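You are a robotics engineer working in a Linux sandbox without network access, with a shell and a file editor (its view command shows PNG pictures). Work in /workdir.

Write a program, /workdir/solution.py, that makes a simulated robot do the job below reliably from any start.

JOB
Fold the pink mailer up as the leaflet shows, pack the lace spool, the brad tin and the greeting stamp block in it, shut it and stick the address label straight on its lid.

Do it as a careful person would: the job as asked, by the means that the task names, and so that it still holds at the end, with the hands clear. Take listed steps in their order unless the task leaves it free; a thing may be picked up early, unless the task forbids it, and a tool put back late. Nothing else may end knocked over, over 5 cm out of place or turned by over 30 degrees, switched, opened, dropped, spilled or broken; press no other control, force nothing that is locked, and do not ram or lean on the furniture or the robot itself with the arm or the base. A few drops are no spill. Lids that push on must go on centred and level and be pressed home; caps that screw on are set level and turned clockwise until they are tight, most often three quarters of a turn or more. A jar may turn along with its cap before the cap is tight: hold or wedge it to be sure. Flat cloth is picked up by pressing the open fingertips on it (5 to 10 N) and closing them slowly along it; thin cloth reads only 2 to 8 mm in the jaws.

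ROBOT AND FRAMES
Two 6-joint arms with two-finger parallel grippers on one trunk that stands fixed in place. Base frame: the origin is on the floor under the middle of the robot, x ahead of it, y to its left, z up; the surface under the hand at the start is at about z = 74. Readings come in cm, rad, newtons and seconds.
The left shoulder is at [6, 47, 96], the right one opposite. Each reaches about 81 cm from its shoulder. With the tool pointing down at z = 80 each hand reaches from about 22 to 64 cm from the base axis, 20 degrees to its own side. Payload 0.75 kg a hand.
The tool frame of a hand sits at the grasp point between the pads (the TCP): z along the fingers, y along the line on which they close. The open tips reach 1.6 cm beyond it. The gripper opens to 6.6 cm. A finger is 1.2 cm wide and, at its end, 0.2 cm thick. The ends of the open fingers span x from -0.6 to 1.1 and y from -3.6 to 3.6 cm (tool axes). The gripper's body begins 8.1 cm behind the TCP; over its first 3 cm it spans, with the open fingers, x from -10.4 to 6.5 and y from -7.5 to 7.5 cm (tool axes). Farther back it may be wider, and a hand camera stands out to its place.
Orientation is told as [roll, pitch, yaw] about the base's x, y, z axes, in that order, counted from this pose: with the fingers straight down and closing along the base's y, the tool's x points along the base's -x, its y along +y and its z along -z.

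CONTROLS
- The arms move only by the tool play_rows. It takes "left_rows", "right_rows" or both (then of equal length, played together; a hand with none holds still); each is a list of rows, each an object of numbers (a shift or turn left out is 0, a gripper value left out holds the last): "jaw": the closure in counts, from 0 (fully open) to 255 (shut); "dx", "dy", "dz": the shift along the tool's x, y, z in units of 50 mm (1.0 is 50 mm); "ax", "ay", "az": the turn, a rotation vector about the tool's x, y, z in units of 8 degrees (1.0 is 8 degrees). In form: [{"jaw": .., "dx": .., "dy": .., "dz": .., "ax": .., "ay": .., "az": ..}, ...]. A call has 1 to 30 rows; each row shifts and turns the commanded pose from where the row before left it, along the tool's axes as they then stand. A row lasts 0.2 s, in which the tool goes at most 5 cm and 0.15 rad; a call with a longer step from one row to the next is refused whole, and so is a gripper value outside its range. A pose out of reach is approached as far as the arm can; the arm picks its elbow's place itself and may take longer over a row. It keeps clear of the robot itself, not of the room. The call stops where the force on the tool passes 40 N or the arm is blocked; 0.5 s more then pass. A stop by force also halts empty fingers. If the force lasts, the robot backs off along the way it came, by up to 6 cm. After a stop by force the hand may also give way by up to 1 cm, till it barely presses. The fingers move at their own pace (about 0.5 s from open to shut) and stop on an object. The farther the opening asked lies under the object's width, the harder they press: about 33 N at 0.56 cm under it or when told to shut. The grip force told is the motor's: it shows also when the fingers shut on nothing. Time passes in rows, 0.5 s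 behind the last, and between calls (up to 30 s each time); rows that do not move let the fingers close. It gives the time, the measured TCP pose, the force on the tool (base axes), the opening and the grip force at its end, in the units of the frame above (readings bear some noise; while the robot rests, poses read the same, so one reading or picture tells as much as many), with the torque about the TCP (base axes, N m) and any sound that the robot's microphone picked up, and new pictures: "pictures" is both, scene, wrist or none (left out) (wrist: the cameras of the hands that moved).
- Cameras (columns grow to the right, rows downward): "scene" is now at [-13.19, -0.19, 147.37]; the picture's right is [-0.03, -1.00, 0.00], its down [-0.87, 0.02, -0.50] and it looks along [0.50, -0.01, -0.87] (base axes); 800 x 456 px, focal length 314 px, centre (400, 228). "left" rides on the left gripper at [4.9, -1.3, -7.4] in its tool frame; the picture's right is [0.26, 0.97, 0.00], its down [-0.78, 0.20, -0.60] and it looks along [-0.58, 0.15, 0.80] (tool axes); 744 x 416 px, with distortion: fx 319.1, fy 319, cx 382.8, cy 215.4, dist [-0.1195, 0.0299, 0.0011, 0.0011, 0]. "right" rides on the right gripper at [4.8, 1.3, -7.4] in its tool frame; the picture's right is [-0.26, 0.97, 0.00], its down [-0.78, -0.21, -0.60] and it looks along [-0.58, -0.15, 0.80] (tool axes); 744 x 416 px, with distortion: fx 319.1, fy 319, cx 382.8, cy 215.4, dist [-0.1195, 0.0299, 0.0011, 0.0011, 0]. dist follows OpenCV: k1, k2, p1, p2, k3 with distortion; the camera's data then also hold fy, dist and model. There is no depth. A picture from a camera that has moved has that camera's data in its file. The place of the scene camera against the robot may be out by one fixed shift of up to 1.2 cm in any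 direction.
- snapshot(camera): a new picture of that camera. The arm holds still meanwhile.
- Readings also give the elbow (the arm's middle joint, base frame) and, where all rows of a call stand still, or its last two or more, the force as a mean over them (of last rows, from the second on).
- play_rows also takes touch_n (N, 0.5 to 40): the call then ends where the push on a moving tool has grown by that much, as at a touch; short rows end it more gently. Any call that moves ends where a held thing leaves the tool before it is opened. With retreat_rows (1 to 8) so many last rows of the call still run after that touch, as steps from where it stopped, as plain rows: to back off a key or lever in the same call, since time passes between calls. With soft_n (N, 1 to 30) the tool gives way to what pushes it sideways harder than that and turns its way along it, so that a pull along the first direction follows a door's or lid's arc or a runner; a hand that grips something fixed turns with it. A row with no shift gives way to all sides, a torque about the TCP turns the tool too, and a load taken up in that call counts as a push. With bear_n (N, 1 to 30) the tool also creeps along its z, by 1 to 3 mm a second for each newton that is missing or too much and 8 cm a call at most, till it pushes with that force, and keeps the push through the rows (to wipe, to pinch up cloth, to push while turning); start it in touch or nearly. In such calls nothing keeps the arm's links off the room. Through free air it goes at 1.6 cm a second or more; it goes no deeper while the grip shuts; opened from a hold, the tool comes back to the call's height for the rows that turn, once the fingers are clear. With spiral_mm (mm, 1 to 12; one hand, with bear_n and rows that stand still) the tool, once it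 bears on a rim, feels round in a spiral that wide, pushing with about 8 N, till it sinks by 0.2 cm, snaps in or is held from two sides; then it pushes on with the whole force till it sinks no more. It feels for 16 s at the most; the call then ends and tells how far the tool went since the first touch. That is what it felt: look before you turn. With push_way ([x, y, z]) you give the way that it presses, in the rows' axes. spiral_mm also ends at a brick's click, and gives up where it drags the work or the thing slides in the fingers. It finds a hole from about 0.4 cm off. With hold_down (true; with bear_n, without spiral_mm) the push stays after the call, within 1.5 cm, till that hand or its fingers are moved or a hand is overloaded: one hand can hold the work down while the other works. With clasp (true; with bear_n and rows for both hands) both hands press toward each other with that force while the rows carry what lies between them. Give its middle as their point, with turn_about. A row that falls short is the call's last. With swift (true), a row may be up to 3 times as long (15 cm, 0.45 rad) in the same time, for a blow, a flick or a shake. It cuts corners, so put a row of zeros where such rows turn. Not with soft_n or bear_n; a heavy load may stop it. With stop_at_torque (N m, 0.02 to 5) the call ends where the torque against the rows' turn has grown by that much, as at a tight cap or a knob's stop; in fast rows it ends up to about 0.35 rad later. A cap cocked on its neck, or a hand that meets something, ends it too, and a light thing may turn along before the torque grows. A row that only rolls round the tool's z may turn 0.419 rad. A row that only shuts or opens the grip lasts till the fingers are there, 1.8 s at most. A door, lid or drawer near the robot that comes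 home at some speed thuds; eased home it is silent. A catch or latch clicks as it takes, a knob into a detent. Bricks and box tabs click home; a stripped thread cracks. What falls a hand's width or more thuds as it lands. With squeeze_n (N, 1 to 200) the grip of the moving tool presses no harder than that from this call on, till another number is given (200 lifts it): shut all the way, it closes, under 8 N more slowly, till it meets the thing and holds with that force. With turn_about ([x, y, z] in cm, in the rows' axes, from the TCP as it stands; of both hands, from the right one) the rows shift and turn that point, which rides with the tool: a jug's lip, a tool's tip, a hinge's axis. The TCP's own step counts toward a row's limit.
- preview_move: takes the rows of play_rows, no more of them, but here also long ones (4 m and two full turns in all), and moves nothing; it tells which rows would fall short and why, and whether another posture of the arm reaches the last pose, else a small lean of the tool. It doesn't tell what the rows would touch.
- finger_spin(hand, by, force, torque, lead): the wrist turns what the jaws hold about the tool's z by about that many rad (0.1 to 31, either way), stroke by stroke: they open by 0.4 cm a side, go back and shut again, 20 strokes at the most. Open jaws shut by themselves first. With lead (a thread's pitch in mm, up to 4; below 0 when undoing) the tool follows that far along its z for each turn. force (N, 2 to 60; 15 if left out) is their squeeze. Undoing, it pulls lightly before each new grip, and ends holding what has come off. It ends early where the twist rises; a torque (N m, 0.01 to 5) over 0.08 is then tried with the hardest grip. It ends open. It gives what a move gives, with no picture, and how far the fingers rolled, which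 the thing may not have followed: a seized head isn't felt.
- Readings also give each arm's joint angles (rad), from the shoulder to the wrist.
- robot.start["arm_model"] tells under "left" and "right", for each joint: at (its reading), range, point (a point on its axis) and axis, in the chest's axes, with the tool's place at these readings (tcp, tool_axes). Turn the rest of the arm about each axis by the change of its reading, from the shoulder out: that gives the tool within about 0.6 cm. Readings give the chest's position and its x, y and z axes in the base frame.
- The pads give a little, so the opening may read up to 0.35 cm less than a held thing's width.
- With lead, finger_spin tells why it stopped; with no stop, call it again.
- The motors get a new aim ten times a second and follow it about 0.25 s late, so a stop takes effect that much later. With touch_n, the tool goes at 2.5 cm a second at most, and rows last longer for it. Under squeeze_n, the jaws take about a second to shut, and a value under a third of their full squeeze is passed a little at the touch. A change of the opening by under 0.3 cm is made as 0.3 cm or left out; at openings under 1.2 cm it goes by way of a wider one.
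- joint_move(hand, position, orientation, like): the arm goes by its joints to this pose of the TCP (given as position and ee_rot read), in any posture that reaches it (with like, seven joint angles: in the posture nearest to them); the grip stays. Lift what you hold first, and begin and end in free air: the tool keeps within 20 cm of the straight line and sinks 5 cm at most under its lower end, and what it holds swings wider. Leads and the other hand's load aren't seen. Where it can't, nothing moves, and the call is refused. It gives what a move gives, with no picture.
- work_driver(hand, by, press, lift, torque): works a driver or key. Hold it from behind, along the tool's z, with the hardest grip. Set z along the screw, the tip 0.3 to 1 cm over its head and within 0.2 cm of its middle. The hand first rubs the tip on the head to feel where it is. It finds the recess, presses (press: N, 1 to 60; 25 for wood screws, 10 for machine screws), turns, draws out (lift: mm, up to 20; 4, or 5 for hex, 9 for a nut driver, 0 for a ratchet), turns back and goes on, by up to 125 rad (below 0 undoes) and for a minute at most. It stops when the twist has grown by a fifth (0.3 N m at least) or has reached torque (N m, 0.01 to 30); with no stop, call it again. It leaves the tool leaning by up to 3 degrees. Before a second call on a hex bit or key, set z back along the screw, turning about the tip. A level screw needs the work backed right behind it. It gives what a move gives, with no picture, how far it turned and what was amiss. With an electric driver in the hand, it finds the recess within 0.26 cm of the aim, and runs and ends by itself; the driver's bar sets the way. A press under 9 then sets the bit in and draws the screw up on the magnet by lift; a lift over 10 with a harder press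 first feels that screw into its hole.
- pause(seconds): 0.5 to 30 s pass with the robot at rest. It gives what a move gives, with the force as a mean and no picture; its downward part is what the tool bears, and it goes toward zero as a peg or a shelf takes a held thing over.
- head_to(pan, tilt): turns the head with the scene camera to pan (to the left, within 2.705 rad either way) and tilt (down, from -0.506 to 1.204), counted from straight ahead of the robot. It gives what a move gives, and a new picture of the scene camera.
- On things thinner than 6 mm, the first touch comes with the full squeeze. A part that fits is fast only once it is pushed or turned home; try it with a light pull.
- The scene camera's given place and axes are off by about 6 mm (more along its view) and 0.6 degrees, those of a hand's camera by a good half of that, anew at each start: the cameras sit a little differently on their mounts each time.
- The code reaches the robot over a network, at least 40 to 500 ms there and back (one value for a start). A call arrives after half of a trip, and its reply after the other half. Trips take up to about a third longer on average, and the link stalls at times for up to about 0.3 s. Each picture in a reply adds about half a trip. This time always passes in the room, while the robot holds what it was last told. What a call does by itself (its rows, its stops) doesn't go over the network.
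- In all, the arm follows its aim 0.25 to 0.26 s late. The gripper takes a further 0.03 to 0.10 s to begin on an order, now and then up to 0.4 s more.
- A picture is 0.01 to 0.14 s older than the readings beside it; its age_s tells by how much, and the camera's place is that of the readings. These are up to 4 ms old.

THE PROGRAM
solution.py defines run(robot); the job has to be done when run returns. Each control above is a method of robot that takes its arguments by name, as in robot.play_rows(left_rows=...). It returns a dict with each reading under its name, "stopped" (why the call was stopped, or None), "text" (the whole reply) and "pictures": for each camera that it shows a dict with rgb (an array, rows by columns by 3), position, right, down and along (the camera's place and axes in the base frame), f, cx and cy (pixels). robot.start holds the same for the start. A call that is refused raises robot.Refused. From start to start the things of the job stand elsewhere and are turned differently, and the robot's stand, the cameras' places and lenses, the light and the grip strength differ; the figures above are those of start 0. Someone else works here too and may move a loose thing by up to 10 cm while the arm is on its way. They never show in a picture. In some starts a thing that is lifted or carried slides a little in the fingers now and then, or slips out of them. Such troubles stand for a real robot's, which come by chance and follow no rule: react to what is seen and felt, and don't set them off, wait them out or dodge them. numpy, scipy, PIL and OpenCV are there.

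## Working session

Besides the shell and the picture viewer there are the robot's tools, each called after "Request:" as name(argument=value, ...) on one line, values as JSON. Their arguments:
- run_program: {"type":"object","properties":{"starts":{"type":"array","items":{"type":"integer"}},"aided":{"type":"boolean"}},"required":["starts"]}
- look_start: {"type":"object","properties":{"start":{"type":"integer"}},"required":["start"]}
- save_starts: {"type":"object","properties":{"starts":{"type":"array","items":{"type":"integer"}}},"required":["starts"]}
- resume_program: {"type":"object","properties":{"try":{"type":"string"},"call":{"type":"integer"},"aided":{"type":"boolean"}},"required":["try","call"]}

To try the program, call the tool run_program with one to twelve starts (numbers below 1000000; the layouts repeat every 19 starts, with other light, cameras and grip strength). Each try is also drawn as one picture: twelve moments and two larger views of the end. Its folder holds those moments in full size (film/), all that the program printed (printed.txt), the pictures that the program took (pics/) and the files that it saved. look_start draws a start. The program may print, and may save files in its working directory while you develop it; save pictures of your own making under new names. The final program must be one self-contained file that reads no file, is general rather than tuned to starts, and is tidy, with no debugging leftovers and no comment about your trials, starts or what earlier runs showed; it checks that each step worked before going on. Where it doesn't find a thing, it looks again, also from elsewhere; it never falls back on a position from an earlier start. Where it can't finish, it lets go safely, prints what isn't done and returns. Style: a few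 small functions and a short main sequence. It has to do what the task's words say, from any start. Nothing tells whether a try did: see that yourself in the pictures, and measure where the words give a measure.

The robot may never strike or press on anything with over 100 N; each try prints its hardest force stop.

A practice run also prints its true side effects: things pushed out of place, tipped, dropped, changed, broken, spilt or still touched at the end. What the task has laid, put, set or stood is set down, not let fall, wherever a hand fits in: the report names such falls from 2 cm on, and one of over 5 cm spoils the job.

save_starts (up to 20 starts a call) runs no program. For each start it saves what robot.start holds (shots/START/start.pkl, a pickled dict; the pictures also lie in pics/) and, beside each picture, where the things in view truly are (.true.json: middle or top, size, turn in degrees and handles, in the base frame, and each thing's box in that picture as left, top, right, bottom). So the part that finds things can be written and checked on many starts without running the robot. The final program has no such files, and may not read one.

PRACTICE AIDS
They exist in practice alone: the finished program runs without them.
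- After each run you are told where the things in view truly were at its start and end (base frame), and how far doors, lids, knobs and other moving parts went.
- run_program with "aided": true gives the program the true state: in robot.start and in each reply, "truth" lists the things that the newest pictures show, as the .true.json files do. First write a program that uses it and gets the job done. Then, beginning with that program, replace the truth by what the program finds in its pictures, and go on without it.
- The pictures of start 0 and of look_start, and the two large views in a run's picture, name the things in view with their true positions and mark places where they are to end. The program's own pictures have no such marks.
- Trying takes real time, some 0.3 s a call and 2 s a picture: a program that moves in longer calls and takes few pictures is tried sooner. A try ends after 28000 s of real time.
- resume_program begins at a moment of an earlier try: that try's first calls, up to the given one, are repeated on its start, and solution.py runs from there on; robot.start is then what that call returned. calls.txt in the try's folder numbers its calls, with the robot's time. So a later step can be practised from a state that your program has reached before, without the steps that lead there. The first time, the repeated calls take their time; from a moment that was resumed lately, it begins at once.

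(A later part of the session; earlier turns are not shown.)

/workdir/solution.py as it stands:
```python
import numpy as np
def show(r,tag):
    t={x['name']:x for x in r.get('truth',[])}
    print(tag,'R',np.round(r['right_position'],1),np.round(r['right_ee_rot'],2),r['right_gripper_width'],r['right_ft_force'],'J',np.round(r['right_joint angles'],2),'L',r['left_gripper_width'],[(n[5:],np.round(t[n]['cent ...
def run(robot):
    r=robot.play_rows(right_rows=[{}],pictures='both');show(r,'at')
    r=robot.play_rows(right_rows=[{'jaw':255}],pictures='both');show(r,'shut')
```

```bash
cd /workdir && cat src/f_job.py && cat src/g_steps.py && cat src/h_run.py
```

```text
# ---------------------------------------------------------------- keeping track

class Job:
    """The robot and what it knows of the things on the table."""

    def __init__(self, robot):
        self.rig, self.place, self.things = Rig(robot), vec(37.1, -6, -90), {}
        self.box, self.unsure = Mailer(*self.place), {}
        self.height, self.retries = 11, 0
        self.parked, self.holding, self.taken_from, self.moved_last = set(), set(), {}, 'left'

    def travel(self, hand, aim):
        self.parked.discard(hand)
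        self.moved_last = hand
        self.rig.travel(hand, aim, self.height)

    def approach(self, hand, aim):
        """Goes to an aim at the mailer; if nothing holds that, it makes sure on the way that it has not been moved."""
        if OTHER[hand] in self.parked:
            self.travel(hand, raised(hand, aim, self.height))
            self.watch()
        self.travel(hand, aim)

    def lookout(self, hand, y=0, z=19):
        gap = 0 if hand in self.holding else OPEN
        self.travel(hand, Mailer(*self.place).frame(hand).aim((22, y, z), down(x=-20), (1, 0, 0), gap))
        self.parked.add(hand)

    def park(self, *hands):
        """Takes hands aside, to where their cameras have the mailer in view."""
        for hand in hands:
            if hand not in self.parked:
                self.lookout(hand)

    def release(self, hand, rise=6):
        """Puts back what the hand carries, opens the fingers a little, draws them back and parks the hand."""
        arm = self.rig.arms[hand]
        self.holding.discard(hand)
        if hand in self.taken_from:
            self.travel(hand, self.taken_from.pop(hand))
        if hand not in self.parked:
            self.rig.move(hand, Aim(*arm.true_pose(), arm.aim.gap), step=.5)
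            self.rig.grip(hand, min(OPEN, arm.gap + (1 if arm.gap > 1 else 2.5)))
            self.rig.move(hand, raised(hand, drawn_back(arm.aim, rise), 0))
            self.park(hand)

    def withdraw(self):
        """Takes away the hands that hold nothing, the working one first."""
        for hand in self.moved_last, OTHER[self.moved_last]:
            if hand not in self.holding:
                with suppress(Failed, self.rig.robot.Refused):
                    self.release(hand)

    def view(self, hand):
        picture = self.rig.robot.snapshot(camera=hand)['pictures'][hand]
        return View(picture, self.rig.arms[hand], self.rig.arms[OTHER[hand]])

    def expect(self, angle, spread, *names):
        """Notes the angle that some creases should have by the next look, and how unsure that is."""
        for name in names:
            self.box.angles[name], self.unsure[name] = angle, spread

    @contextmanager
    def folding(self, name, angle, spread):
        """Frames work on a crease: however that ends, the next look measures the crease anew."""
        try:
            yield
        finally:
            self.expect(angle, spread, name)

    def look(self, square=()):
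        """Finds the mailer's place and angles anew, with the cameras of the parked hands. Gives the angles."""
        spreads = {name: spread for name, spread in self.unsure.items() if spread}
        for elsewhere in (None, (-6, 25), (5, 25)):
            for hand in sorted(self.parked) if elsewhere else ():
                self.lookout(hand, *elsewhere)
            views = [self.view(hand) for hand in sorted(self.parked)]
            box = refit_mailer(views, self.box, spreads, square)
            if agreement(views, box) > .5:
                self.box, self.unsure = box, dict.fromkeys(spreads, 3)
                return box.angles
        raise Failed('the mailer does not look as it should')

    def watch(self):
        """Makes sure that the mailer is still where it was."""
        known = self.box
        self.look()
        require((abs(self.box.place - known.place) < (.8, .8, 4)).all(), 'the mailer has been moved')
        self.box = known

    def in_place(self, leeway=1.):
        return (abs(self.box.place - self.place) < leeway * vec(.9, 1, 3.5)).all()

    def glance(self, hand, name, near, span):
        """Tells whether a hand sees a thing within span cm of a place, and notes where."""
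        seen = spot(self.view(hand), name, level((*near[:3], 0)), span)
        if seen is not None:
            self.things[name] = vec(*near[:2] + seen[:2], near[2], seen[2])
        return seen is not None


def find(job, name):
    """Looks for a thing where it was last seen, and then from place to place over the left of the table."""
    places = [(x, y) for y in (29, 39, 18) for x in (41, 31, 50)]
    if name in job.things:
        places.insert(0, job.things[name][:2])
    elif 'label' in job.things:
        places.insert(0, level(job.things['label']).point((0, -9, 0))[:2])
    for x, y in places:
        job.travel('left', viewpoint(level((x, y, TABLE, 0)), (0, 0), (0, 1, 0), 25))
        if job.glance('left', name, vec(x, y, LOOKS[name].bottom), 13):
            return
    raise Failed(f'the {name} is nowhere to be seen')


# ---------------------------------------------------------------- the steps

def survey(job):
    """Finds the blank, calibrates the arms by looking at it from many sides, and finds the label."""
    poses = (((11, 0, 12), (-20, -10), (1, .5, 0)), ((3, 4, 15), (-10, 10), (.4, 1, 0)), ((10, -9, 13), (-20, 20), (1, -1, 0)),
             ((10, -12, 22), (-25, 0), (0, -1, 0)), ((-2, -12, 14), (-10, 20), (-.7, -1, 0)),
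             ((6, -4, 17), (-42, 0), (-1, -.3, 0)), ((14, 2, 13), (-35, -15), (0, -1, 0)))
    job.park(*HANDS)
    views = [job.view(hand) for hand in HANDS]
    for hand in HANDS:
        for tip, lean, camera in poses:
            job.travel(hand, Mailer(*job.place).frame(hand).aim(tip, down(*lean), camera, OPEN))
            views.append(job.view(hand))
        job.park(hand)
    job.box = calibrate(list(job.rig.arms.values()), views, Mailer(*job.place - (7, 0, 0)))
    find(job, 'label')


def place_blank(job):
    """Slides the blank to where both hands can work on it, clear of the things on either side."""
    job.place[1] = np.clip(job.things['label'][1] - 34.5, -7.7, -5.8)
    for _ in range(6):
        job.park(*HANDS)
        job.look()
        if job.in_place(.8):
            return
        slide(job, job.place)
    raise Failed('the blank does not slide into place')


def repin(job, hand, **where):
    """Parks the other hand and pins the blank at a new spot, after sliding it back if it has strayed. Gives the pinning aim."""
    job.park(OTHER[hand])
    if hand not in job.parked:
        unpin(job, hand)
    job.look()
    if not job.in_place(1.2):
        place_blank(job)
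    touch = pin(job, hand, **where)
    job.look()
    return touch


def check(job, hand, name, least, square=()):
    """Takes the working hand away and sees that a crease keeps some angle."""
    job.park(hand)
    require(job.look(square)[name] > least, f'the {name} springs back too far')


def fold_front_wall(job):
    name = 'front wall'
    if job.look()[name] < 12:
        touch = repin(job, 'left', u=5, y=3)
        with job.folding(name, 25, 15):
            pry(job, 'right', FRONT_EDGE, WALL, 48, 15, touch)
        check(job, 'right', name, 12)
    repin(job, 'left', u=2, y=2.5, lean=33, force=(0, -4, -18))
    with job.folding(name, 95, 30), job.folding('left front ear', -35, 20), job.folding('right front ear', -35, 20):
        fold_flat(job, 'right', FRONT_CREASE, WALL, job.box.angles[name], 6 + job.retries, 152, 20)
    check(job, 'right', name, 90 - job.retries)


def fold_front_ear(job, hand):
    name = hand + ' front ear'
    repin(job, OTHER[hand], u=1, y=-3, lean=25, force=(0, 0, -19))
    with job.folding(name, 80, 40), job.folding('front wall', 85, 8):
        sweep_front_ear(job, hand)
    check(job, hand, name, 65)


def fold_back_ear(job, hand):
    name = hand + ' back ear'
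    repin(job, OTHER[hand], u=1.5, y=8, lean=25)
    if job.box.angles[name] < 12:
        with job.folding(name, 25, 15):
            pry(job, hand, EAR_EDGE, EAR, 55, 7 + 2 * job.retries)
        check(job, hand, name, 12)
    with job.folding(name, 87, 30):
        fold_flat(job, hand, EAR_CREASE, EAR, job.box.angles[name], 3 + job.retries, 150, roll=-.1)
    check(job, hand, name, 65)


def set_front_wall(job):
    repin(job, 'right', u=1.5, y=8, lean=25)
    with job.folding('front wall', 90, 6):
        square_front_wall(job, 'left')
    check(job, 'left', 'front wall', 87 - 3 * job.retries)
    unpin(job, 'right')
    job.park('right')


def fold_back_wall(job):
    name, job.height = 'back wall', 15
    if 'right' not in job.holding:
        repin(job, 'left', u=2, y=1, lean=25, force=(0, 0, -19))
        for _ in range(2):
            if overstretch('right', ear_grip(job, 'right', job.box.angles[name], 52)).any():
                with job.folding(name, 30, 15):
                    crease_back_wall(job, 'right')
                check(job, 'right', name, 15)
        with job.folding(name, 85, 20):
            raise_back_wall(job, 'right')
        if job.look()[name] > 70:
            job.holding.add('right')
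    require(job.holding, 'the back wall has slipped from the fingers')
    trim_back_wall(job, 'right')


def fold_side(job, hand, steady):
    """Raises a side and rolls it over the ears, while the other hand holds the box."""
    outer, top, inner = (f'{hand} {part}' for part in ('outer wall', 'wall top', 'inner wall'))
    steady()
    if job.box.angles[outer] < 25:
        with job.folding(outer, 42, 18):
            raise_side(job, hand)
        check(job, hand, outer, 25)
        steady()
    with job.folding(outer, 60, 20), job.folding(top, 30, 20), job.folding(inner, 30, 20):
        require(roll_side(job, hand), f'the tabs of the {hand} side have not clicked in')
    job.expect(90, 0, outer, top, inner, hand + ' front ear', hand + ' back ear', 'front wall')
    job.expect(90, 2, 'back wall')
    job.park(hand)
    job.look()


def fold_left_side(job):
    fold_side(job, 'left', lambda: trim_back_wall(job, 'right'))


def fold_right_side(job):
    if 'left' not in job.holding:
        job.look()
        hold_side(job, 'left')
        job.holding.add('left')
    job.release('right', 7)
    job.look()
    if not job.in_place(1.5):
        draw_box(job, 'left')
    fold_side(job, 'right', job.look)


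def place_box(job):
    """Brings the folded box midway between the arms if it is not there, and parks both hands."""
    job.place = vec(38, 0, -90)
    for _ in range(4):
        job.park('right')
        job.look()
        if job.in_place(1.6) and not job.holding:
            return
        if 'left' not in job.holding:
            hold_side(job, 'left')
        draw_box(job, 'left')
        job.release('left', 7)
        job.lookout('right')
    raise Failed('the box does not come into place')


def pack(job, name):
    job.height = 13
    place_box(job)
    if job.retries and lies_in_box(job, 'left', name):
        return
    for other in ITEMS:
        if other == name or other not in job.things:
            find(job, other)
    lean = pick(job, 'left', name)
    stow(job, 'left', name, lean)


def fold_tuck_flap(job):
    job.height = 15
    job.park(*HANDS)
    place_box(job)
    hold_front(job, 'left')
    job.look()
    job.height = 22
    with job.folding('tuck flap', 55, 25):
        twist_tuck(job, 'right')
    check(job, 'right', 'tuck flap', 35)


def fold_wing(job, hand):
    name, other = hand + ' lid wing', OTHER[hand]
    job.look()
    if other in job.parked:
        hold_front(job, other)
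        job.look()
    with job.folding(name, 100, 40):
        pinch_wing(job, hand)
    let_go(job, hand, rise=6)
    job.release(other)
    check(job, hand, name, 88)


def shut_lid(job):
    job.look()
    with job.folding('lid', 80, 30), job.folding('tuck flap', 75, 15):
        lower_lid(job, 'right')
        press_lid(job, 'right')
    check(job, 'right', 'lid', 85, LID_PARTS)
    job.expect(90, 0, *LID_PARTS)


def stick_label(job):
    job.height = 15
    if not job.holding:
        find(job, 'label')
        take_label(job, 'left')
    job.park('right')
    job.look()
    lay_label(job, 'left')


def finish_label(job):
    job.park('left')
    job.look()
    rub_label(job, 'right')
    *_, yaw = see_label(job, 'right', label_place(job.box))
    job.expect(90, 8, 'lid')
    check(job, 'right', 'lid', 85, LID_PARTS)
    require(abs(yaw) < 8, 'the label is not straight')


STEPS = [('finding the blank', survey), ('sliding it into place', place_blank), ('the front wall', fold_front_wall),
         ('the right front ear', fold_front_ear, 'right'), ('the right back ear', fold_back_ear, 'right'),
         ('the left front ear', fold_front_ear, 'left'), ('the left back ear', fold_back_ear, 'left'),
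         ('squaring the front wall', set_front_wall), ('the back wall', fold_back_wall), ('the left side', fold_left_side),
         ('the right side', fold_right_side), *((f'packing the {name}', pack, name) for name in ITEMS),
         ('the tuck flap', fold_tuck_flap), ('the right wing', fold_wing, 'right'), ('the left wing', fold_wing, 'left'),
         ('shutting the lid', shut_lid), ('the label', stick_label), ('pressing the label on', finish_label)]


def carry_out(job, task, step, *arguments):
    """Tells whether a step worked within a few tries; after each failure the hands let go."""
    for job.retries in range(4):
        try:
            step(job, *arguments)
            return True
        except (Failed, job.rig.robot.Refused) as trouble:
            print(f'{task}: {trouble}')
            job.withdraw()
    job.holding.clear()
    job.withdraw()
    return False


def run(robot):
    job = Job(robot)
    for done, step in enumerate(STEPS):
        if not carry_out(job, *step):
            print('Not done:', ', '.join(task for task, *_ in STEPS[done:]))
            return
    print('The mailer is folded, packed, shut and labelled.')
```

Request:
resume_program(try="102_start84", call=372, aided=true)

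```text
start 84: the program ran to its end; ended at 889 s after 2 calls; force stops 2, the hardest at 53 N; side effects: swap box front is still touched; picture: runs/103_start84/film.png
truly, at the start (base frame, cm): pink mailer middle [26.3, -1.1, 74.1], turned -110.0 degrees; lace spool middle [30.7, 39.5, 75.3], turned 84.0 degrees; pink mailer inside top [26.7, -1.3, 74.3], turned -110.0 degrees; brad tin middle [29.7, 30.1, 75.3], turned -96.0 degrees; greeting stamp block middle [35.2, 34.2, 75.3], turned -96.0 degrees; address label middle [42.0, 33.5, 82.0], turned -96.0 degrees; pink mailer back wall middle [34.6, -4.1, 74.1], turned to -0.0 degrees (shut 90.0, open 0.0); pink mailer left back ear middle [38.4, 6.7, 74.1], turned to 0.0 degrees (shut 90.0, open 0.0); pink mailer lid middle [42.7, -7.1, 74.1], turned to -0.0 degrees (shut 90.0, open 0.0); pink mailer left outer wall middle [30.6, 10.6, 74.1], turned to -0.0 degrees (shut 90.0, open 0.0); pink mailer left lid wing middle [46.4, 2.8, 74.1], turned to 0.0 degrees (shut 90.0, open 0.0); pink mailer left wall top middle [31.8, 13.9, 74.1], turned to 0.0 degrees (shut 90.0, open 0.0); pink mailer right back ear middle [30.6, -14.9, 74.1], turned to 0.0 degrees (shut 90.0, open 0.0); pink mailer left inner wall middle [33.0, 17.1, 74.1], turned to 0.0 degrees (shut 90.0, open 0.0); pink mailer front wall middle [18.1, 1.9, 74.1], turned to 0.0 degrees (shut 90.0, open 0.0); pink mailer left front ear middle [22.1, 12.6, 74.1], turned to -0.0 degrees (shut 90.0, open 0.0)
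truly, at the end (base frame, cm): pink mailer middle [39.4, 0.7, 74.2], turned -86.0 degrees; lace spool middle [40.6, 4.3, 75.2], turned 17.0 degrees; pink mailer inside top [39.8, 0.7, 74.3], turned -86.0 degrees; brad tin middle [40.8, -3.1, 75.2], turned 153.0 degrees; greeting stamp block middle [37.3, 0.5, 75.2], turned -85.0 degrees; address label middle [42.0, 33.5, 82.0], turned -96.0 degrees; pink mailer front wall middle [33.7, 0.2, 77.3], turned to 89.6 degrees (shut 90.0, open 0.0); pink mailer left wall top middle [38.7, 9.7, 80.5], turned to 81.2 degrees (shut 90.0, open 0.0); pink mailer left inner wall middle [38.7, 9.3, 77.5], turned to 98.1 degrees (shut 90.0, open 0.0); pink mailer left outer wall middle [38.7, 10.0, 77.3], turned to 89.6 degrees (shut 90.0, open 0.0); pink mailer tuck flap middle [44.8, 1.1, 94.3], turned to 0.3 degrees (shut 90.0, open 0.0); pink mailer right lid wing middle [45.7, -9.4, 86.0], turned to 0.1 degrees (shut 90.0, open 0.0); pink mailer left back ear middle [41.8, 9.9, 77.2], turned to 89.5 degrees (shut 90.0, open 0.0); pink mailer back wall middle [45.0, 1.1, 77.4], turned to 90.4 degrees (shut 90.0, open 0.0); pink mailer lid middle [44.9, 1.1, 86.0], turned to 0.0 degrees (shut 90.0, open 0.0); pink mailer left lid wing middle [44.1, 11.6, 86.0], turned to 0.0 degrees (shut 90.0, open 0.0)
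truly, parts that move: pink mailer back wall turns from 90 (shut) to 0 (open) degrees: -0 at the start, -0 to 90.4 on the way, 90.4 at the end; pink mailer left back ear turns from 90 (shut) to 0 (open) degrees: 0 at the start, 0 to 149.2 on the way, 89.5 at the end; pink mailer lid turns from 90 (shut) to 0 (open) degrees: -0 at the start, -0 to 0.5 on the way, 0 at the end; pink mailer left outer wall turns from 90 (shut) to 0 (open) degrees: -0 at the start, -0 to 90.3 on the way, 89.6 at the end; pink mailer left lid wing turns from 90 (shut) to 0 (open) degrees: 0 at the start, 0 to 0.1 on the way, 0 at the end; pink mailer left wall top turns from 90 (shut) to 0 (open) degrees: 0 at the start, 0 to 98 on the way, 81.2 at the end; pink mailer right back ear turns from 90 (shut) to 0 (open) degrees: 0 at the start, -0.1 to 153.3 on the way, 89.5 at the end; pink mailer left inner wall turns from 90 (shut) to 0 (open) degrees: 0 at the start, 0 to 107.3 on the way, 98.1 at the end
at R [41.2 -7.2 94. ] [1.82 1.57 0.33] 4.0 [-1.8, -4.9, 1.3] J [0.5  0.63 0.   1.81 1.89 1.31 0.66] L 0.22 [('mailer', [39.3, 0.6, 74.2], -86.0), ('mailer tuck flap', [44.9, 1.0, 94.3], -0.0), ('mailer lid', [45.0, 1.0, 86.0], 0.5)]
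shut R [40.6 -6.4 94. ] [2.21 1.57 0.74] 0.0 [-3.5, -1.1, 2.0] J [0.52 0.63 0.   1.8  1.89 1.31 0.66] L 0.22 [('mailer', [39.4, 0.7, 74.2], -86.0), ('mailer tuck flap', [44.8, 1.1, 94.3], 0.3), ('mailer lid', [44.9, 1.1, 86.0], 0.0)]
```

```bash
cd /workdir && cat src/a_geometry.py src/b_rig.py
```

```text
"""Folds a mailer box from its flat blank, packs three things in it, shuts it and labels it."""
import re
from collections import namedtuple
from contextlib import contextmanager, suppress

import cv2
import numpy as np
from scipy.ndimage import map_coordinates
from scipy.optimize import least_squares
from scipy.spatial.transform import Rotation

TABLE = 74.0
OPEN = 6.6
HANDS = ('left', 'right')
OTHER = {'left': 'right', 'right': 'left'}
SIGN = {'left': -1, 'right': 1}

Aim = namedtuple('Aim', 'p R gap')


class Failed(Exception):
    """A step could not be done."""


def require(condition, trouble):
    if not condition:
        raise Failed(trouble)


# ---------------------------------------------------------------- geometry

def vec(*v):
    return np.array(v, float)


def unit(v):
    return np.asarray(v, float) / np.linalg.norm(v)


def sin(degrees):
    return np.sin(np.radians(degrees))


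def cos(degrees):
    return np.cos(np.radians(degrees))


def turn(rotvec):
    return cv2.Rodrigues(np.asarray(rotvec, float))[0]


def rotvec(R):
    return Rotation.from_matrix(R).as_rotvec()


def rot_y(a):
    c, s = np.cos(a), np.sin(a)
    return np.array([[c, 0, s], [0, 1, 0], [-s, 0, c]])


def rot_z(a):
    c, s = np.cos(a), np.sin(a)
    return np.array([[c, -s, 0], [s, c, 0], [0, 0, 1]])


def wrap(a, period=2 * np.pi):
    return (a + period / 2) % period - period / 2


def down(x=0, y=0):
    """The direction of fingers that point down and lean, tip first, by so many degrees toward x and y."""
    return unit([np.tan(np.radians(x)), np.tan(np.radians(y)), -1])


class Frame:
    """An origin and three axes, possibly mirrored, in which places for a hand are told."""

    def __init__(self, origin, axes):
        self.origin, self.axes = np.asarray(origin, float), axes

    def point(self, p):
        return self.origin + np.asarray(p, float) @ self.axes.T

    def local(self, p):
        return (np.asarray(p, float) - self.origin) @ self.axes

    def aim(self, tip, along, camera, gap, finger=None):
        """The tool pose with the fingers along a direction and the hand camera on a given side.

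        The tip of the finger on the side `finger`, else the point between both tips, comes to `tip`."""
        z = unit(self.axes @ along)
        y = unit(np.cross(z, self.axes @ camera))
        R = np.column_stack([np.cross(y, z), y, z])
        which = 0 if finger is None else np.sign(y @ self.axes @ finger)
        return Aim(self.point(tip) - R @ vec(.25, which * gap / 2, 1.6), R, gap)


BASE = Frame([0, 0, 0], np.eye(3))


def level(place):
    """The frame of a thing that stands at (x, y, z, yaw)."""
    return Frame(place[:3], rot_z(np.radians(place[3])))


def shifted(aim, x=0, y=0, z=0):
    return aim._replace(p=aim.p + vec(x, y, z))


def drawn_back(aim, distance):
    return shifted(aim, *-distance * aim.R[:, 2])


def turned(aim, point, axis, degrees):
    spin = turn(axis * np.radians(degrees))
    return Aim(point + spin @ (aim.p - point), spin @ aim.R, aim.gap)


# ---------------------------------------------------------------- the arms

JOINT_LOW = vec(-3.054, -1.815, .2, -3.054, -1.83, -3.054)
JOINT_HIGH = vec(3.054, 1.22, 3.1, 3.054, 2.199, 3.054)
STIFFNESS = vec(80, 280, 270, 60, 120, 10)
FARTHEST_PUSH = 4.9
UPPER_ARM, FOREARM, HAND_LENGTH = vec(5.95, 0, 30), 30.0, 19.97
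DECK = np.mgrid[-22:18:21j, -60:60:61j, 79:83.3:2j].reshape(3, -1).T


def shoulder(hand):
    return vec(6, -47 * SIGN[hand], 96)


def overstretch(hand, aim):
    """By how much the wrist would be farther from the shoulder than is good for the arm, and which way."""
    stretch = aim.p - HAND_LENGTH * aim.R[:, 2] - shoulder(hand)
    return max(0, np.linalg.norm(stretch) - 59) * unit(stretch * [1, 1, 0])


def raised(hand, aim, height):
    """The aim with the fingertips at least so far over the table, righted and drawn in as far as the arm needs."""
    along, away = aim.R[:, 2], unit((aim.p - shoulder(hand)) * [1, 1, 0])
    righting = turn(np.cross(along, away) * max(0, -along @ away - .45))
    aim = shifted(aim._replace(R=righting @ aim.R), z=max(0, TABLE + height + 1.6 - aim.p[2]))
    return shifted(aim, *-overstretch(hand, aim))


def viewpoint(frame, lean, camera, distance):
    """An aim from which the hand's camera sees the origin of a frame clear of the open fingers."""
    R = frame.aim((0, 0, 0), down(*lean), camera, OPEN).R
    return Aim(frame.origin - R @ vec(-3, 0, distance), R, OPEN)


def easy_aim(hand, tip):
    """Shut fingertips at a place, with the hand in the plane of the arm and leaning back toward the shoulder."""
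    away = (tip - shoulder(hand)) * [1, 1, 0]
    lean = np.interp(np.linalg.norm(away), (52, 64), (2, 26))
    return BASE.aim(tip, sin(lean) * unit(away) - vec(0, 0, cos(lean)), -away, 0)


def arm_chain(hand, q):
    """Elbow, wrist, tool point, tool axes and the six joint axes."""
    m = SIGN[hand]
    R1 = rot_z(m * q[0])
    R2 = R1 @ rot_y(q[1])
    R3 = R2 @ rot_y(q[2])
    R4 = R3 @ rot_z(m * q[3])
    R5 = R4 @ rot_y(q[4])
    R6 = R5 @ rot_z(m * q[5])
    elbow = shoulder(hand) + R2 @ UPPER_ARM
    wrist = elbow + R3[:, 2] * FOREARM
    axes = [m * R1[:, 2], R1[:, 1], R1[:, 1], m * R3[:, 2], R4[:, 1], m * R5[:, 2]]
    return elbow, wrist, wrist + R6[:, 2] * HAND_LENGTH, R6, np.array(axes)


def forward(hand, q):
    return arm_chain(hand, q)[2:4]


def inverse(hand, p, R):
    """Joint angles for a tool pose, or None where it is out of reach."""
    m, upper = SIGN[hand], np.linalg.norm(UPPER_ARM)
    w = p - HAND_LENGTH * R[:, 2] - shoulder(hand)
    bend = (w @ w - upper ** 2 - FOREARM ** 2) / (2 * upper * FOREARM)
    if abs(bend) > 1:
        return None
    bend, crank = np.arccos(bend), np.arctan2(UPPER_ARM[0], UPPER_ARM[2])
    waist = np.arctan2(w[1], w[0])
    lift = np.arctan2(np.hypot(w[0], w[1]), w[2]) - crank
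    lift -= np.arctan2(FOREARM * np.sin(bend), upper + FOREARM * np.cos(bend))
    M = (rot_z(waist) @ rot_y(lift + bend + crank)).T @ R
    q = vec(m * waist, lift, bend + crank, m * np.arctan2(M[1, 2], M[0, 2]),
            np.arccos(np.clip(M[2, 2], -1, 1)), m * np.arctan2(M[2, 1], -M[2, 0]))
    return q if (q > JOINT_LOW).all() and (q < JOINT_HIGH).all() else None


def pushing(hand, aim, force):
    """The aim beyond a touch at which the soft joints press there with the fingertips with a force (N)."""
    q = inverse(hand, aim.p, aim.R)
    if q is None:
        return aim
    elbow, wrist, p, R, axes = arm_chain(hand, q)
    levers = p + 1.6 * R[:, 2] - np.array([shoulder(hand), shoulder(hand), elbow, wrist, wrist, wrist])
    give = (np.cross(levers / 100, force) * axes).sum(1) / STIFFNESS
    return Aim(*forward(hand, q + give / max(1, np.linalg.norm(forward(hand, q + give)[0] - p) / FARTHEST_PUSH)), aim.gap)


def gravity_load(hand, q):
    """Rough torque (N m) that the arm's weight puts on each joint."""
    elbow, wrist, _, R, axes = arm_chain(hand, q)
    pivots = np.array([shoulder(hand), shoulder(hand), elbow, wrist, wrist, wrist])
    load = np.zeros(6)
    for centre, mass, last in (((pivots[0] + elbow) / 2, .8, 2), ((elbow + wrist) / 2, .7, 3),
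                               (wrist + 8 * R[:, 2], .9, 6)):
        arm = (centre - pivots[:last]) / 100
        load[:last] += 9.81 * mass * (arm[:, 0] * axes[:last, 1] - arm[:, 1] * axes[:last, 0])
    return load


def hand_parts(gap):
    """Points all over the two fingers, the rail, the motor and the camera of a hand, in its tool frame."""
    across, out, depth = np.mgrid[-1:1:3j, 0:1:2j, 0:9.7:20j].reshape(3, -1)
    thickness = gap / 2 + out * np.minimum(.2 + .32 * depth, 2.6)
    fingers = [np.column_stack([.25 + across * (.45 + .27 * depth), s * thickness, 1.6 - depth]) for s in (-1, 1)]
    blocks = (-3, 3, -7.5, 7.5, -12, -8.1), (-10.4, -3, -2.6, 2.6, -15, -10), (3, 6.5, -3.6, 3.6, -11, -6.8)
    return fingers + [np.mgrid[a:b:6j, c:d:11j, e:f:2j].reshape(3, -1).T for a, b, c, d, e, f in blocks]


# ---------------------------------------------------------------- moving

FRICTION = np.radians([.14, .9, .46, .13, .24, .16])
SAG = np.radians([0, -.165, -.06, -.5, -.6, 0])
FINGERS_DOWN = np.diag([-1., 1, -1])


def jaw(gap):
    return round(255 * (1 - gap / OPEN))


class Arm:
    """One arm: its calibration, where it is meant to be, and the pose that its motors were told."""

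    def __init__(self, hand, reading):
        self.hand = hand
        self.offset, self.flex, self.mount, self.shift = np.zeros(6), np.zeros(6), np.zeros(6), np.zeros(3)
        self.way, self.bias = np.zeros(6), np.zeros(6)
        self.read(reading)
        self.aim = Aim(*self.true_pose(), OPEN)
        self.stop()

    def read(self, reading):
        R = Rotation.from_euler('xyz', reading[self.hand + '_ee_rot']).as_matrix() @ FINGERS_DOWN
        self.pose = np.array(reading[self.hand + '_position']), R
        self.q = inverse(self.hand, *self.pose)
        if self.q is None:
            self.q = np.delete(reading[self.hand + '_joint angles'], 2)
        self.force = np.array(reading[self.hand + '_ft_force'])
        self.gap = reading[self.hand + '_gripper_width']

    def stop(self, keep_aim=False):
        """After a stop the motors hold about the pose that was reached."""
        self.told, self.exact = forward(self.hand, self.q + .65 * SAG * gravity_load(self.hand, self.q)), False
        if not keep_aim:
            self.q_aim, self.aim = self.q.copy(), Aim(*self.true_pose(), self.aim.gap)

    def true_pose(self, q=None):
        q = self.q if q is None else q
        p, R = forward(self.hand, q + self.offset + self.flex * gravity_load(self.hand, q))
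        return p + self.shift, R

    def body(self):
        """Convex parts, as points, that cover the hand and the forearm."""
        (p, R), (elbow, wrist, *_) = self.true_pose(), arm_chain(self.hand, self.q)
        ball = np.mgrid[-4:4:2j, -4:4:2j, -4:4:2j].reshape(3, -1).T
        links = [np.vstack([a + ball, b + ball]) for a, b in ((p - 13 * R[:, 2], wrist), (wrist, elbow))]
        return [p + part @ R.T for part in hand_parts(self.gap)] + links

    def joints(self, aim):
        """The joint readings at which the tool truly is at aim, or None."""
        q = inverse(self.hand, aim.p - self.shift, aim.R)
        return None if q is None else q - self.offset - self.flex * gravity_load(self.hand, q)

    def row(self, aim, slack):
        """The row that takes the tool on to aim, with the joints' sag and (unless slack) friction allowed for."""
        q = self.joints(aim)
        if not slack:
            self.way = np.clip(self.way + (q - self.q_aim) / np.radians(.1), -1, 1)
        p, R = forward(self.hand, q + self.way * FRICTION + SAG * gravity_load(self.hand, q) + self.bias)
        shift, spin = self.told[1].T @ (p - self.told[0]), rotvec(self.told[1].T @ R)
        spin *= min(1, .148 / max(np.linalg.norm(spin), 1e-9))
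        shift *= min(1, 4.9 / max(np.linalg.norm(shift), 1e-9))
        self.told = self.told[0] + self.told[1] @ shift, self.told[1] @ turn(spin)
        self.q_aim, self.aim = q, aim
        values = [*shift / 5, *np.degrees(spin) / 8, jaw(aim.gap)]
        return dict(zip(('dx', 'dy', 'dz', 'ax', 'ay', 'az', 'jaw'), map(float, values)))

    def line(self, aims, step, start=None):
        """Straight pieces through the aims, at most step cm a row."""
        path = [start or self.aim]
        for b in aims:
            a = path[-1]
            spin = rotvec(a.R.T @ b.R)
            n = int(np.ceil(max(np.linalg.norm(b.p - a.p) / step, np.linalg.norm(spin) / min(.12, .08 * step), .1)))
            path += [Aim(a.p + (b.p - a.p) * t, a.R @ turn(spin * t), b.gap) for t in np.arange(1, n + 1) / n]
        return path[1:]

    def arc(self, start, aim):
        """The way to an aim on which the joints turn evenly; for long moves in free air."""
        a, b = inverse(self.hand, *start[:2]), inverse(self.hand, *aim[:2])
        if a is None or b is None:
            raise Failed(f'a place is out of the {self.hand} arm\'s reach')
        for n in range(1, 200):
            poses = [forward(self.hand, a + (b - a) * t) for t in np.linspace(0, 1, n + 1)]
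            if all(np.linalg.norm(u[0] - v[0]) < 3.5 and np.linalg.norm(rotvec(u[1].T @ v[1])) < .125
                   for u, v in zip(poses, poses[1:])):
                return [Aim(p, R, aim.gap) for p, R in poses[1:]]


class Rig:
    """Both arms, moved in true coordinates."""

    def __init__(self, robot):
        self.robot = robot
        self.arms = {hand: Arm(hand, robot.start) for hand in HANDS}
        self.reply, self.clicks = robot.start, 0

    def take(self, reply):
        self.reply = reply
        self.clicks += sum(line.count('click') for line in reply['text'].splitlines() if line.startswith('heard'))
        for arm in self.arms.values():
            arm.read(reply)

    def play(self, paths, free=False, slack=False, **options):
        """Plays paths (hand: aims, one a row). Tells whether they ran to their end."""
        n, done = max(map(len, paths.values())), 0
        if any(self.arms[hand].joints(aim) is None for hand in paths for aim in paths[hand]):
            raise Failed('a place is out of reach')
        before = {hand: arm.q for hand, arm in self.arms.items()}
        while done < n:
            rows = {hand + '_rows': [self.arms[hand].row(path[min(i, len(path) - 1)], slack)
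                                     for i in range(done, min(n, done + 30))] for hand, path in paths.items()}
            self.take(self.robot.play_rows(**rows, **options))
            stopped = self.reply['stopped'] or ''
            if 'left the tool' in stopped:
                done += int(re.search(r'row (\d+)', stopped)[1]) - 1
                paths = {hand: paths.get(hand, [arm.aim]) for hand, arm in self.arms.items()}
                for arm in self.arms.values():
                    arm.stop(keep_aim=True)
            elif stopped or 'out of reach' in self.reply['text']:
                for hand in HANDS if stopped else paths:
                    self.arms[hand].stop()
                return False
            else:
                done += 30
        for hand in paths if free else ():
            arm = self.arms[hand]
            arm.bias += .3 * np.clip(arm.q_aim - arm.q, -.015, .015) * (abs(arm.q - before[hand]) > .015) * arm.exact
        return True

    def move(self, hand, *aims, step=1.5, **options):
        return self.play({hand: self.arms[hand].line(aims, step)}, **options)

    def both(self, aims, step=1.5, **options):
        """Moves both hands in step through their lists of aims."""
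        paths = {hand: self.arms[hand].line(aims[hand], step) for hand in HANDS}
        n = max(map(len, paths.values()))
        return self.play({hand: [path[i * len(path) // n] for i in range(n)] for hand, path in paths.items()}, **options)

    def grip(self, hand, gap, squeeze=200):
        """Opens or shuts the fingers and tells the opening that they come to."""
        self.arms[hand].aim = self.arms[hand].aim._replace(gap=gap)
        for _ in range(3):
            self.take(self.robot.play_rows(**{hand + '_rows': [{'jaw': jaw(gap)}]}, squeeze_n=squeeze))
            if not self.reply['stopped']:
                break
            for arm in self.arms.values():
                arm.stop()
        return self.arms[hand].gap

    def wait(self, seconds):
        self.take(self.robot.pause(seconds=seconds))

    def restate(self, hand):
        """Tells the motors their pose outright, since rows only count on from the last one."""
        arm = self.arms[hand]
        angles = Rotation.from_matrix(arm.told[1] @ FINGERS_DOWN).as_euler('xyz')
        self.take(self.robot.joint_move(hand=hand, position=arm.told[0].tolist(), orientation=angles.tolist(),
                                        like=np.insert(arm.q, 2, 0).tolist()))
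        arm.exact = True

    def travel(self, hand, aim, height):
        """Goes up till the fingers are height cm over the table, across, and down to aim."""
        arm = self.arms[hand]
        up, over = raised(hand, arm.aim, height), raised(hand, aim, height)
        if not arm.exact:
            self.move(hand, up, step=3)
            self.restate(hand)
        path = arm.line([up], 3) + arm.arc(up, over) + [over] + arm.line([aim], 2, start=over)
        if not self.play({hand: path}, free=True):
            raise Failed(f'the {hand} arm was stopped on its way')
```

```bash
cd /workdir && cp dev/final_098.py solution.py && cat src/c_mailer.py src/d_sight.py && ls runs/102_start84/pics | tail -50 | tr '\n' ' ' && sed -n '355,385p' runs/102_start84/calls.txt | cut -c1-200
```

```text
# ---------------------------------------------------------------- the mailer

CARD = .3
HALF_WIDTH, HALF_DEPTH, WALL = 9.33, 5.65, 6.33
EAR_X, EAR, SIDE_END, TOP_END, INNER_END = 9.0, 5.26, 15.65, 16.3, 22.45
LID_Y, TUCK_Y, WING_X = 11.94, 22.94, 8.22

Panel = namedtuple('Panel', 'parent pivot axis outline')


def blank_panels():
    """The blank lying flat, x to the right and y toward the lid. Angles count toward the shut box."""
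    def mirrored(half):
        return half + [(-x, y) for x, y in reversed(half)]

    def both_ends(half):
        return half + [(x, -y) for x, y in reversed(half)]

    panels = {
        'base': Panel(None, (0, 0), (1, 0), mirrored([(HALF_WIDTH, -HALF_DEPTH), (HALF_WIDTH, HALF_DEPTH)])),
        'front wall': Panel('base', (0, -HALF_DEPTH), (-1, 0), mirrored([(EAR_X, -11.98), (EAR_X, -HALF_DEPTH)])),
        'back wall': Panel('base', (0, HALF_DEPTH), (1, 0), mirrored([(EAR_X, HALF_DEPTH), (EAR_X, LID_Y)])),
        'lid': Panel('back wall', (0, LID_Y), (1, 0), mirrored([(WING_X, LID_Y), (WING_X, TUCK_Y)])),
        'tuck flap': Panel('lid', (0, TUCK_Y), (1, 0),
                           mirrored([(7.75, TUCK_Y), (7.75, 26.6), (7.2, 28), (5.75, 28.57)]))}
    ear = [(EAR_X, 5.9), (EAR_X + EAR, 5.9), (EAR_X + EAR, 10.17), (11.63, 11.66), (EAR_X, 11.66)]
    wing = [(WING_X, 12.2), (10.58, 13.04), (12.51, 15.09), (13.6, 16.9), (13.6, 20.37), (WING_X, 22.25)]
    for hand, s in SIGN.items():
        for name, parent, x, outline in (
                ('front ear', 'front wall', EAR_X, [(x, -y) for x, y in reversed(ear)]),
                ('back ear', 'back wall', EAR_X, ear),
                ('outer wall', 'base', HALF_WIDTH, both_ends([(HALF_WIDTH, -5.65), (SIDE_END, -5.65)])),
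                ('wall top', hand + ' outer wall', SIDE_END, both_ends([(SIDE_END, -5.4), (TOP_END, -5.4)])),
                ('inner wall', hand + ' wall top', TOP_END, both_ends([(TOP_END, -5.4), (INNER_END, -5.11)])),
                ('lid wing', 'lid', WING_X, wing)):
            panels[f'{hand} {name}'] = Panel(parent, (s * x, 0), (0, -s), [(s * u, y) for u, y in outline][::s])
    return panels


PANELS = blank_panels()
LID_PARTS = 'lid', 'tuck flap', 'left lid wing', 'right lid wing'


def along_outline(outline, step=.5):
    """Evenly spread points on a closed outline, each with a neighbour a little farther on."""
    pairs = []
    for a, b in zip(np.array(outline, float), np.roll(outline, -1, 0)):
        n = max(1, int(np.linalg.norm(b - a) / step))
        pairs += [(a + (b - a) * t, a + (b - a) * (t + .1 / n)) for t in (np.arange(n) + .5) / n]
    return np.array(pairs)


CORNERS = {name: np.array(panel.outline, float) for name, panel in PANELS.items()}
RIMS = {name: along_outline(panel.outline) for name, panel in PANELS.items()}


class Mailer:
    """Where the mailer lies and how far each crease is folded (degrees)."""

    def __init__(self, x, y, yaw):
        self.place = vec(x, y, yaw)
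        self.angles = {name: 0. for name in PANELS if name != 'base'}

    def frame(self, hand='right'):
        """The floor of the box on the table, with x toward the side of that hand."""
        return Frame([*self.place[:2], TABLE], rot_z(np.radians(self.place[2])) * [SIGN[hand], 1, 1])

    def panel(self, name, hand='right', angles=None):
        """The frame that carries a panel's flat coordinates (z = 0 in the middle of the card) to where it is."""
        angles = {**self.angles, **(angles or {})}
        origin, axes = np.zeros(3), np.eye(3)
        while name != 'base':
            pivot = vec(*PANELS[name].pivot, 0)
            fold = turn(vec(*PANELS[name].axis, 0) * np.radians(angles[name]))
            origin, axes, name = pivot + fold @ (origin - pivot), fold @ axes, PANELS[name].parent
        floor = self.frame()
        return Frame(floor.point(origin + [0, 0, CARD / 2]), floor.axes @ axes * [SIGN[hand], 1, 1])

    def faces(self, shapes, eye):
        """Flat points of each panel, carried onto its face that is turned to an eye."""
        frames = {name: self.panel(name) for name in shapes}
        return [frame.point((0, 0, np.copysign(CARD / 2, frame.local(eye)[2]))) + shapes[name] @ frame.axes[:, :2].T
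                for name, frame in frames.items()]

    def changed(self, names, change):
        """A copy with a change added to the place and to the named angles."""
        box = Mailer(*self.place + change[:3])
        box.angles = {**self.angles, **{name: self.angles[name] + by for name, by in zip(names, change[3:])}}
        return box

    def squared(self, names):
        """A copy with the named creases at right angles."""
        return self.changed(names, vec(0, 0, 0, *(90 - self.angles[name] for name in names)))


# ---------------------------------------------------------------- seeing the mailer

class View:
    """A picture from a hand, freed of distortion, with what each pixel says for or against the mailer."""

    def __init__(self, picture, arm, other):
        K = np.array([[picture['f'], 0, picture['cx']], [0, picture['fy'], picture['cy']], [0, 0, 1]])
        height, width, _ = picture['rgb'].shape
        self.K = K + [[0, 0, 52], [0, 0, 32], [0, 0, 0]]
        maps = cv2.initUndistortRectifyMap(K, np.array(picture['dist'], float), None, self.K, (width + 104, height + 64), cv2.CV_32FC1)
        self.rgb = cv2.remap(picture['rgb'], *maps, cv2.INTER_LINEAR).astype(np.float32)
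        self.arm, self.q, (p, R) = arm, arm.q, arm.pose
        self.mount = Frame(R.T @ (picture['position'] - p), R.T @ np.column_stack([picture[k] for k in ('right', 'down', 'along')]))
        self.locate()
        robot = self.cover([DECK, *arm.body()[:2], *other.body()], convex=True) | (self.rgb.max(2) == 0)
        self.clear = cv2.dilate(robot, np.ones((13, 13))) == 0
        smooth = cv2.GaussianBlur(self.rgb, (0, 0), .8)
        glare = np.clip(smooth[..., 0] / 8 - 30.5, 0, 1) * np.clip(55 / (256 - smooth[..., 1]) - 1, 0, 3)
        self.pink, bright = smooth @ np.float32([1, -2, 1]) / (smooth.sum(2) + 30) * (1 + glare), smooth.max(2) > 75
        self.pink -= min(.05, np.percentile(self.pink[bright], 25))
        self.votes = np.clip((self.pink - .06) / .035, -1, 1) * (self.clear & (bright | (self.pink > .25)))
        slope = squared_slope(self.rgb, 1.3) * self.clear
        self.lines = slope / (abs(slope) + .025 ** 2)

    def locate(self):
        """Works out where the camera was, by the arm's calibration."""
        (p, R), error = self.arm.true_pose(self.q), self.arm.mount
        self.camera = Frame(p + R @ (self.mount.origin + error[:3]), R @ turn(error[3:]) @ self.mount.axes)

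    def pixels(self, points):
        seen = self.camera.local(points)
        return seen[..., :2] / np.maximum(seen[..., 2:], .3) * self.K.diagonal()[:2] + self.K[:2, 2]

    def cover(self, shapes, convex=False):
        """The pixels that some polygons, or the hulls of some sets of points, take up."""
        mask = np.zeros(self.rgb.shape[:2], np.uint8)
        for shape in shapes:
            if convex:
                shape = shape[self.camera.local(shape)[:, 2] > .3]
            if len(shape):
                corners = np.int32(16 * np.clip(self.pixels(shape), -2e4, 2e4))
                cv2.fillPoly(mask, [cv2.convexHull(corners) if convex else corners], 1, shift=4)
        return mask

    def silhouette(self, box):
        return self.cover(box.faces(CORNERS, self.camera.origin))

    def rim(self, box):
        return self.pixels(np.vstack(box.faces(RIMS, self.camera.origin)))

    def outline_match(self, box, name):
        """How many points of a panel's outline lie on a line of the picture that runs their way; those that fall together count once."""
        rim = self.pixels(box.faces({name: RIMS[name]}, self.camera.origin)[0])
        lines = sample(self.lines.real, rim[:, 0]) + 1j * sample(self.lines.imag, rim[:, 0])
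        crowd = np.exp(-((rim[:, None, 0] - rim[:, 0]) ** 2).sum(2) / 9).sum(1)
        return -(lines * np.exp(-2j * np.angle((rim[:, 1] - rim[:, 0]) @ [1, 1j])) / crowd).real.sum()

    def edges(self, box, reach):
        """Pairs points of the mailer's expected silhouette with colour edges within some pixels of them."""
        rim, mask = self.rim(box), self.silhouette(box)
        points, normals = rim[:, 0], (rim[:, 1] - rim[:, 0]) @ [[0, 1], [-1, 0]]
        normals /= np.linalg.norm(normals, axis=1, keepdims=True) + 1e-9
        normals *= np.where(sample(mask, points + 3 * normals) > .5, -1, 1)[:, None]
        steps = np.arange(-reach - 5, reach + 6)
        lines = points[:, None] + steps[:, None] * normals[:, None]
        pink, votes, inside = (sample(image, lines) for image in (self.pink, self.votes, mask))
        before, after = inside[:, reach + 2] > .5, inside[:, reach + 8:reach + 11].max(1) < .5
        outer = before & after & (abs(votes[:, [reach + 1, reach + 10]]).min(1) > .1)
        drop = pink[:, 4:-6] - pink[:, 6:-4]
        merit = np.minimum(drop, .05) * (votes[:, 1:-9] > .3) * (votes[:, 10:] < -.3) + .01 * drop
        best = np.clip((merit * np.exp(-.5 * (steps[5:-5] / reach) ** 2)).argmax(1), 1, 2 * reach - 1)
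        rows = np.flatnonzero(outer & (merit[np.arange(len(best)), best] > .012))
        near = np.clip(best[rows, None] + np.arange(-2, 3), 0, 2 * reach)
        weights = np.maximum(drop[rows[:, None], near], 0) ** 2
        offsets = (weights * near).sum(1) / weights.sum(1) - reach
        return Edges(rows, points[rows] + offsets[:, None] * normals[rows], normals[rows], outer.sum())

    def misses(self, box, edges):
        return ((self.rim(box)[edges.rows, 0] - edges.pixels) * edges.normals).sum(1)


Edges = namedtuple('Edges', 'rows pixels normals expected')


def sample(image, pixels):
    return map_coordinates(image, [pixels[..., 1], pixels[..., 0]], order=1, output=np.float32)


def squared_slope(rgb, blur):
    """The slope of a picture's brightness as complex numbers, squared so that both signs of a line count alike."""
    light = cv2.GaussianBlur(np.log(rgb + 10), (0, 0), blur)
    return ((np.gradient(light, axis=1) + 1j * np.gradient(light, axis=0)) ** 2).mean(2)


def agreement(views, box):
    """The share of the mailer's silhouette, where that can be seen, that lies on colour edges."""
    edges = [view.edges(box, 4) for view in views]
    hits = sum((abs(view.misses(box, found)) < 2.5).sum() for view, found in zip(views, edges))
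    return hits / max(40, sum(found.expected for found in edges))


def search_mailer(views, box, span, spins):
    """Tries the mailer, folded as it is, at all places and turns about its last one; gives the best of them."""
    grid = np.mgrid[-span:span + 1, -span:span + 1, :1].reshape(3, -1).T
    inner = {name: .85 * rim[::4, 0] + .15 * rim[:, 0].mean(0) for name, rim in RIMS.items()}
    trials = []
    for spin in spins:
        points = np.vstack(box.changed((), vec(0, 0, spin)).faces(inner, views[0].camera.origin)) + grid[:, None]
        votes = sum(sample(view.votes, view.pixels(points)) for view in views)
        score = np.minimum(votes, 3 * votes).sum(1)
        trials.append((score.max(), *grid[score.argmax(), :2], spin))
    return box.changed((), vec(*max(trials)[1:]))


def fit_mailer(views, box, spreads):
    """Fits the mailer's place and angles to the views: first by area, then by edges. Spreads tell how unsure the angles are."""
    names = list(spreads)
    scale = vec(1.5, 1.5, 5, *spreads.values())
    axes, unknown = np.eye(len(scale)), np.flatnonzero(scale > 5)

    def merit(x, *outlined):
        trial = box.changed(names, x * scale)
        area = sum(view.votes[view.silhouette(trial) > 0].sum() for view in views)
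        return area + 30 * sum(view.outline_match(trial, name) for view in views for name in outlined) - 60 * x @ x

    def settle(start, reach):
        edges = [view.edges(box.changed(names, start * scale), reach) for view in views]

        def misses(x):
            trial = box.changed(names, x * scale)
            pixels = [view.misses(trial, found) / max(1, reach / 4) for view, found in zip(views, edges)]
            return np.concatenate(pixels + [x[:3], ((x - start) * scale)[3:] / 2])
        return least_squares(misses, start, loss='cauchy', f_scale=1.2, max_nfev=5).x
    x = np.zeros(len(scale))
    for steps in (np.linspace(-2, 2, 9), (-.5, -.25, 0, .25, .5)):
        for i in 0, 1, 2, *unknown:
            x = max((x + step * axes[i] for step in steps), key=merit)
    x = settle(settle(x, 12), 8)
    for i in unknown:
        x = max((x + (step - x[i]) * axes[i] for step in np.arange(-3, 3, 1.5 / scale[i])), key=lambda x: merit(x, names[i - 3]))
    return box.changed(names, settle(settle(x, 5), 4) * scale)


def refit_mailer(views, box, spreads, square=()):
    """Fits the mailer; where it agrees badly, also with its creases loosened and as if it had been moved.
    Creases that should be square are taken as such if that agrees about as well."""
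    fits = [fit_mailer(views, box, spreads)]
    if agreement(views, fits[0]) < .85:
        fits.append(fit_mailer(views, box, {name: max(spread, 10) for name, spread in spreads.items()}))
    if agreement(views, fits[-1]) < .7:
        fits.append(fit_mailer(views, search_mailer(views, fits[0], 12, range(-32, 33, 8)), spreads))
    best = max(fits, key=lambda fit: agreement(views, fit) + .08 * (fit is fits[0]))
    if square:
        hoped = fit_mailer(views, box.squared(square), {name: spreads[name] for name in spreads if name not in square})
        if agreement(views, hoped) > max(.87, agreement(views, best) - .04):
            return hoped
    return best


def calibrate(arms, views, guess):
    """Finds how the joints and cameras of both arms are off, and where the blank lies, from many views of it."""
    blank = search_mailer(views, guess, 16, range(-72, 73, 8))
    scale = np.concatenate([[3, 3, 10], *[np.repeat([.04, .007, .3, .007, .25], [6, 6, 3, 3, 3])] * 2])

    def apply(x):
        for arm, values in zip(arms, (x * scale)[3:].reshape(2, -1)):
            arm.offset, arm.flex, arm.mount, arm.shift = np.split(values, [6, 12, 18])
        for view in views:
            view.locate()
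        return blank.changed((), x * scale)

    def misses(x, edges, reach):
        rim = np.vstack(apply(x).faces(RIMS, views[0].camera.origin))[:, 0]
        return np.concatenate([((view.pixels(rim[found.rows]) - found.pixels) * found.normals).sum(1) * 2 / reach
                               for view, found in zip(views, edges)] + [x])
    edges = [view.edges(fit_mailer([view], search_mailer([view], blank, 7, range(-9, 10, 3)), {}), 8) for view in views]
    x = np.zeros(len(scale))
    for reach in (16, 8, 4, 4):
        x = least_squares(misses, x, args=(edges, reach), loss='soft_l1', f_scale=.7, max_nfev=8).x
        edges = [view.edges(apply(x), reach) for view in views]
    found = apply(x)
    if sum(agreement([view], found) < .6 for view in views) > 2:
        apply(0 * x)
        raise Failed('the views of the blank do not agree')
    return found
396_left.json 396_left.png 402_right.json 402_right.png 410_left.json 410_left.png 411_right.json 411_right.png 413_right.json 413_right.png 417_right.json 417_right.png 429_right.json 429_right.png 434_left.json 434_left.png 435_right.json 435_right.png 437_right.json 437_right.png 441_right.json 441_right.png 453_right.json 453_right.png 458_left.json 458_left.png 459_right.json 459_right.png 461_right.json 461_right.png 465_right.json 465_right.png 477_right.json 477_right.png 482_left.json 482_left.png 483_right.json 483_right.png 485_right.json 485_right.png 496_left.json 496_left.png 497_right.json 497_right.png 499_right.json 499_right.png 504_right.json 504_right.png 515_right.json 515_right.png 355 848.0 s snapshot
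356 852.4 s play_rows
357 854.3 s play_rows
358 855.8 s play_rows
359 856.9 s play_rows
360 862.0 s play_rows
361 866.4 s play_rows
362 866.6 s snapshot
363 867.0 s snapshot
364 870.1 s play_rows
365 870.3 s snapshot
366 873.3 s play_rows
367 874.5 s play_rows
368 876.4 s play_rows
369 876.6 s snapshot
370 883.7 s play_rows
371 884.8 s play_rows
372 886.5 s play_rows
373 887.9 s play_rows
374 893.2 s play_rows
375 896.9 s pause
376 899.9 s play_rows
377 901.0 s play_rows
378 902.9 s play_rows
379 908.6 s play_rows
380 908.9 s snapshot
381 911.2 s play_rows
382 912.3 s play_rows
383 913.8 s play_rows
384 917.1 s play_rows
385 917.4 s snapshot
```

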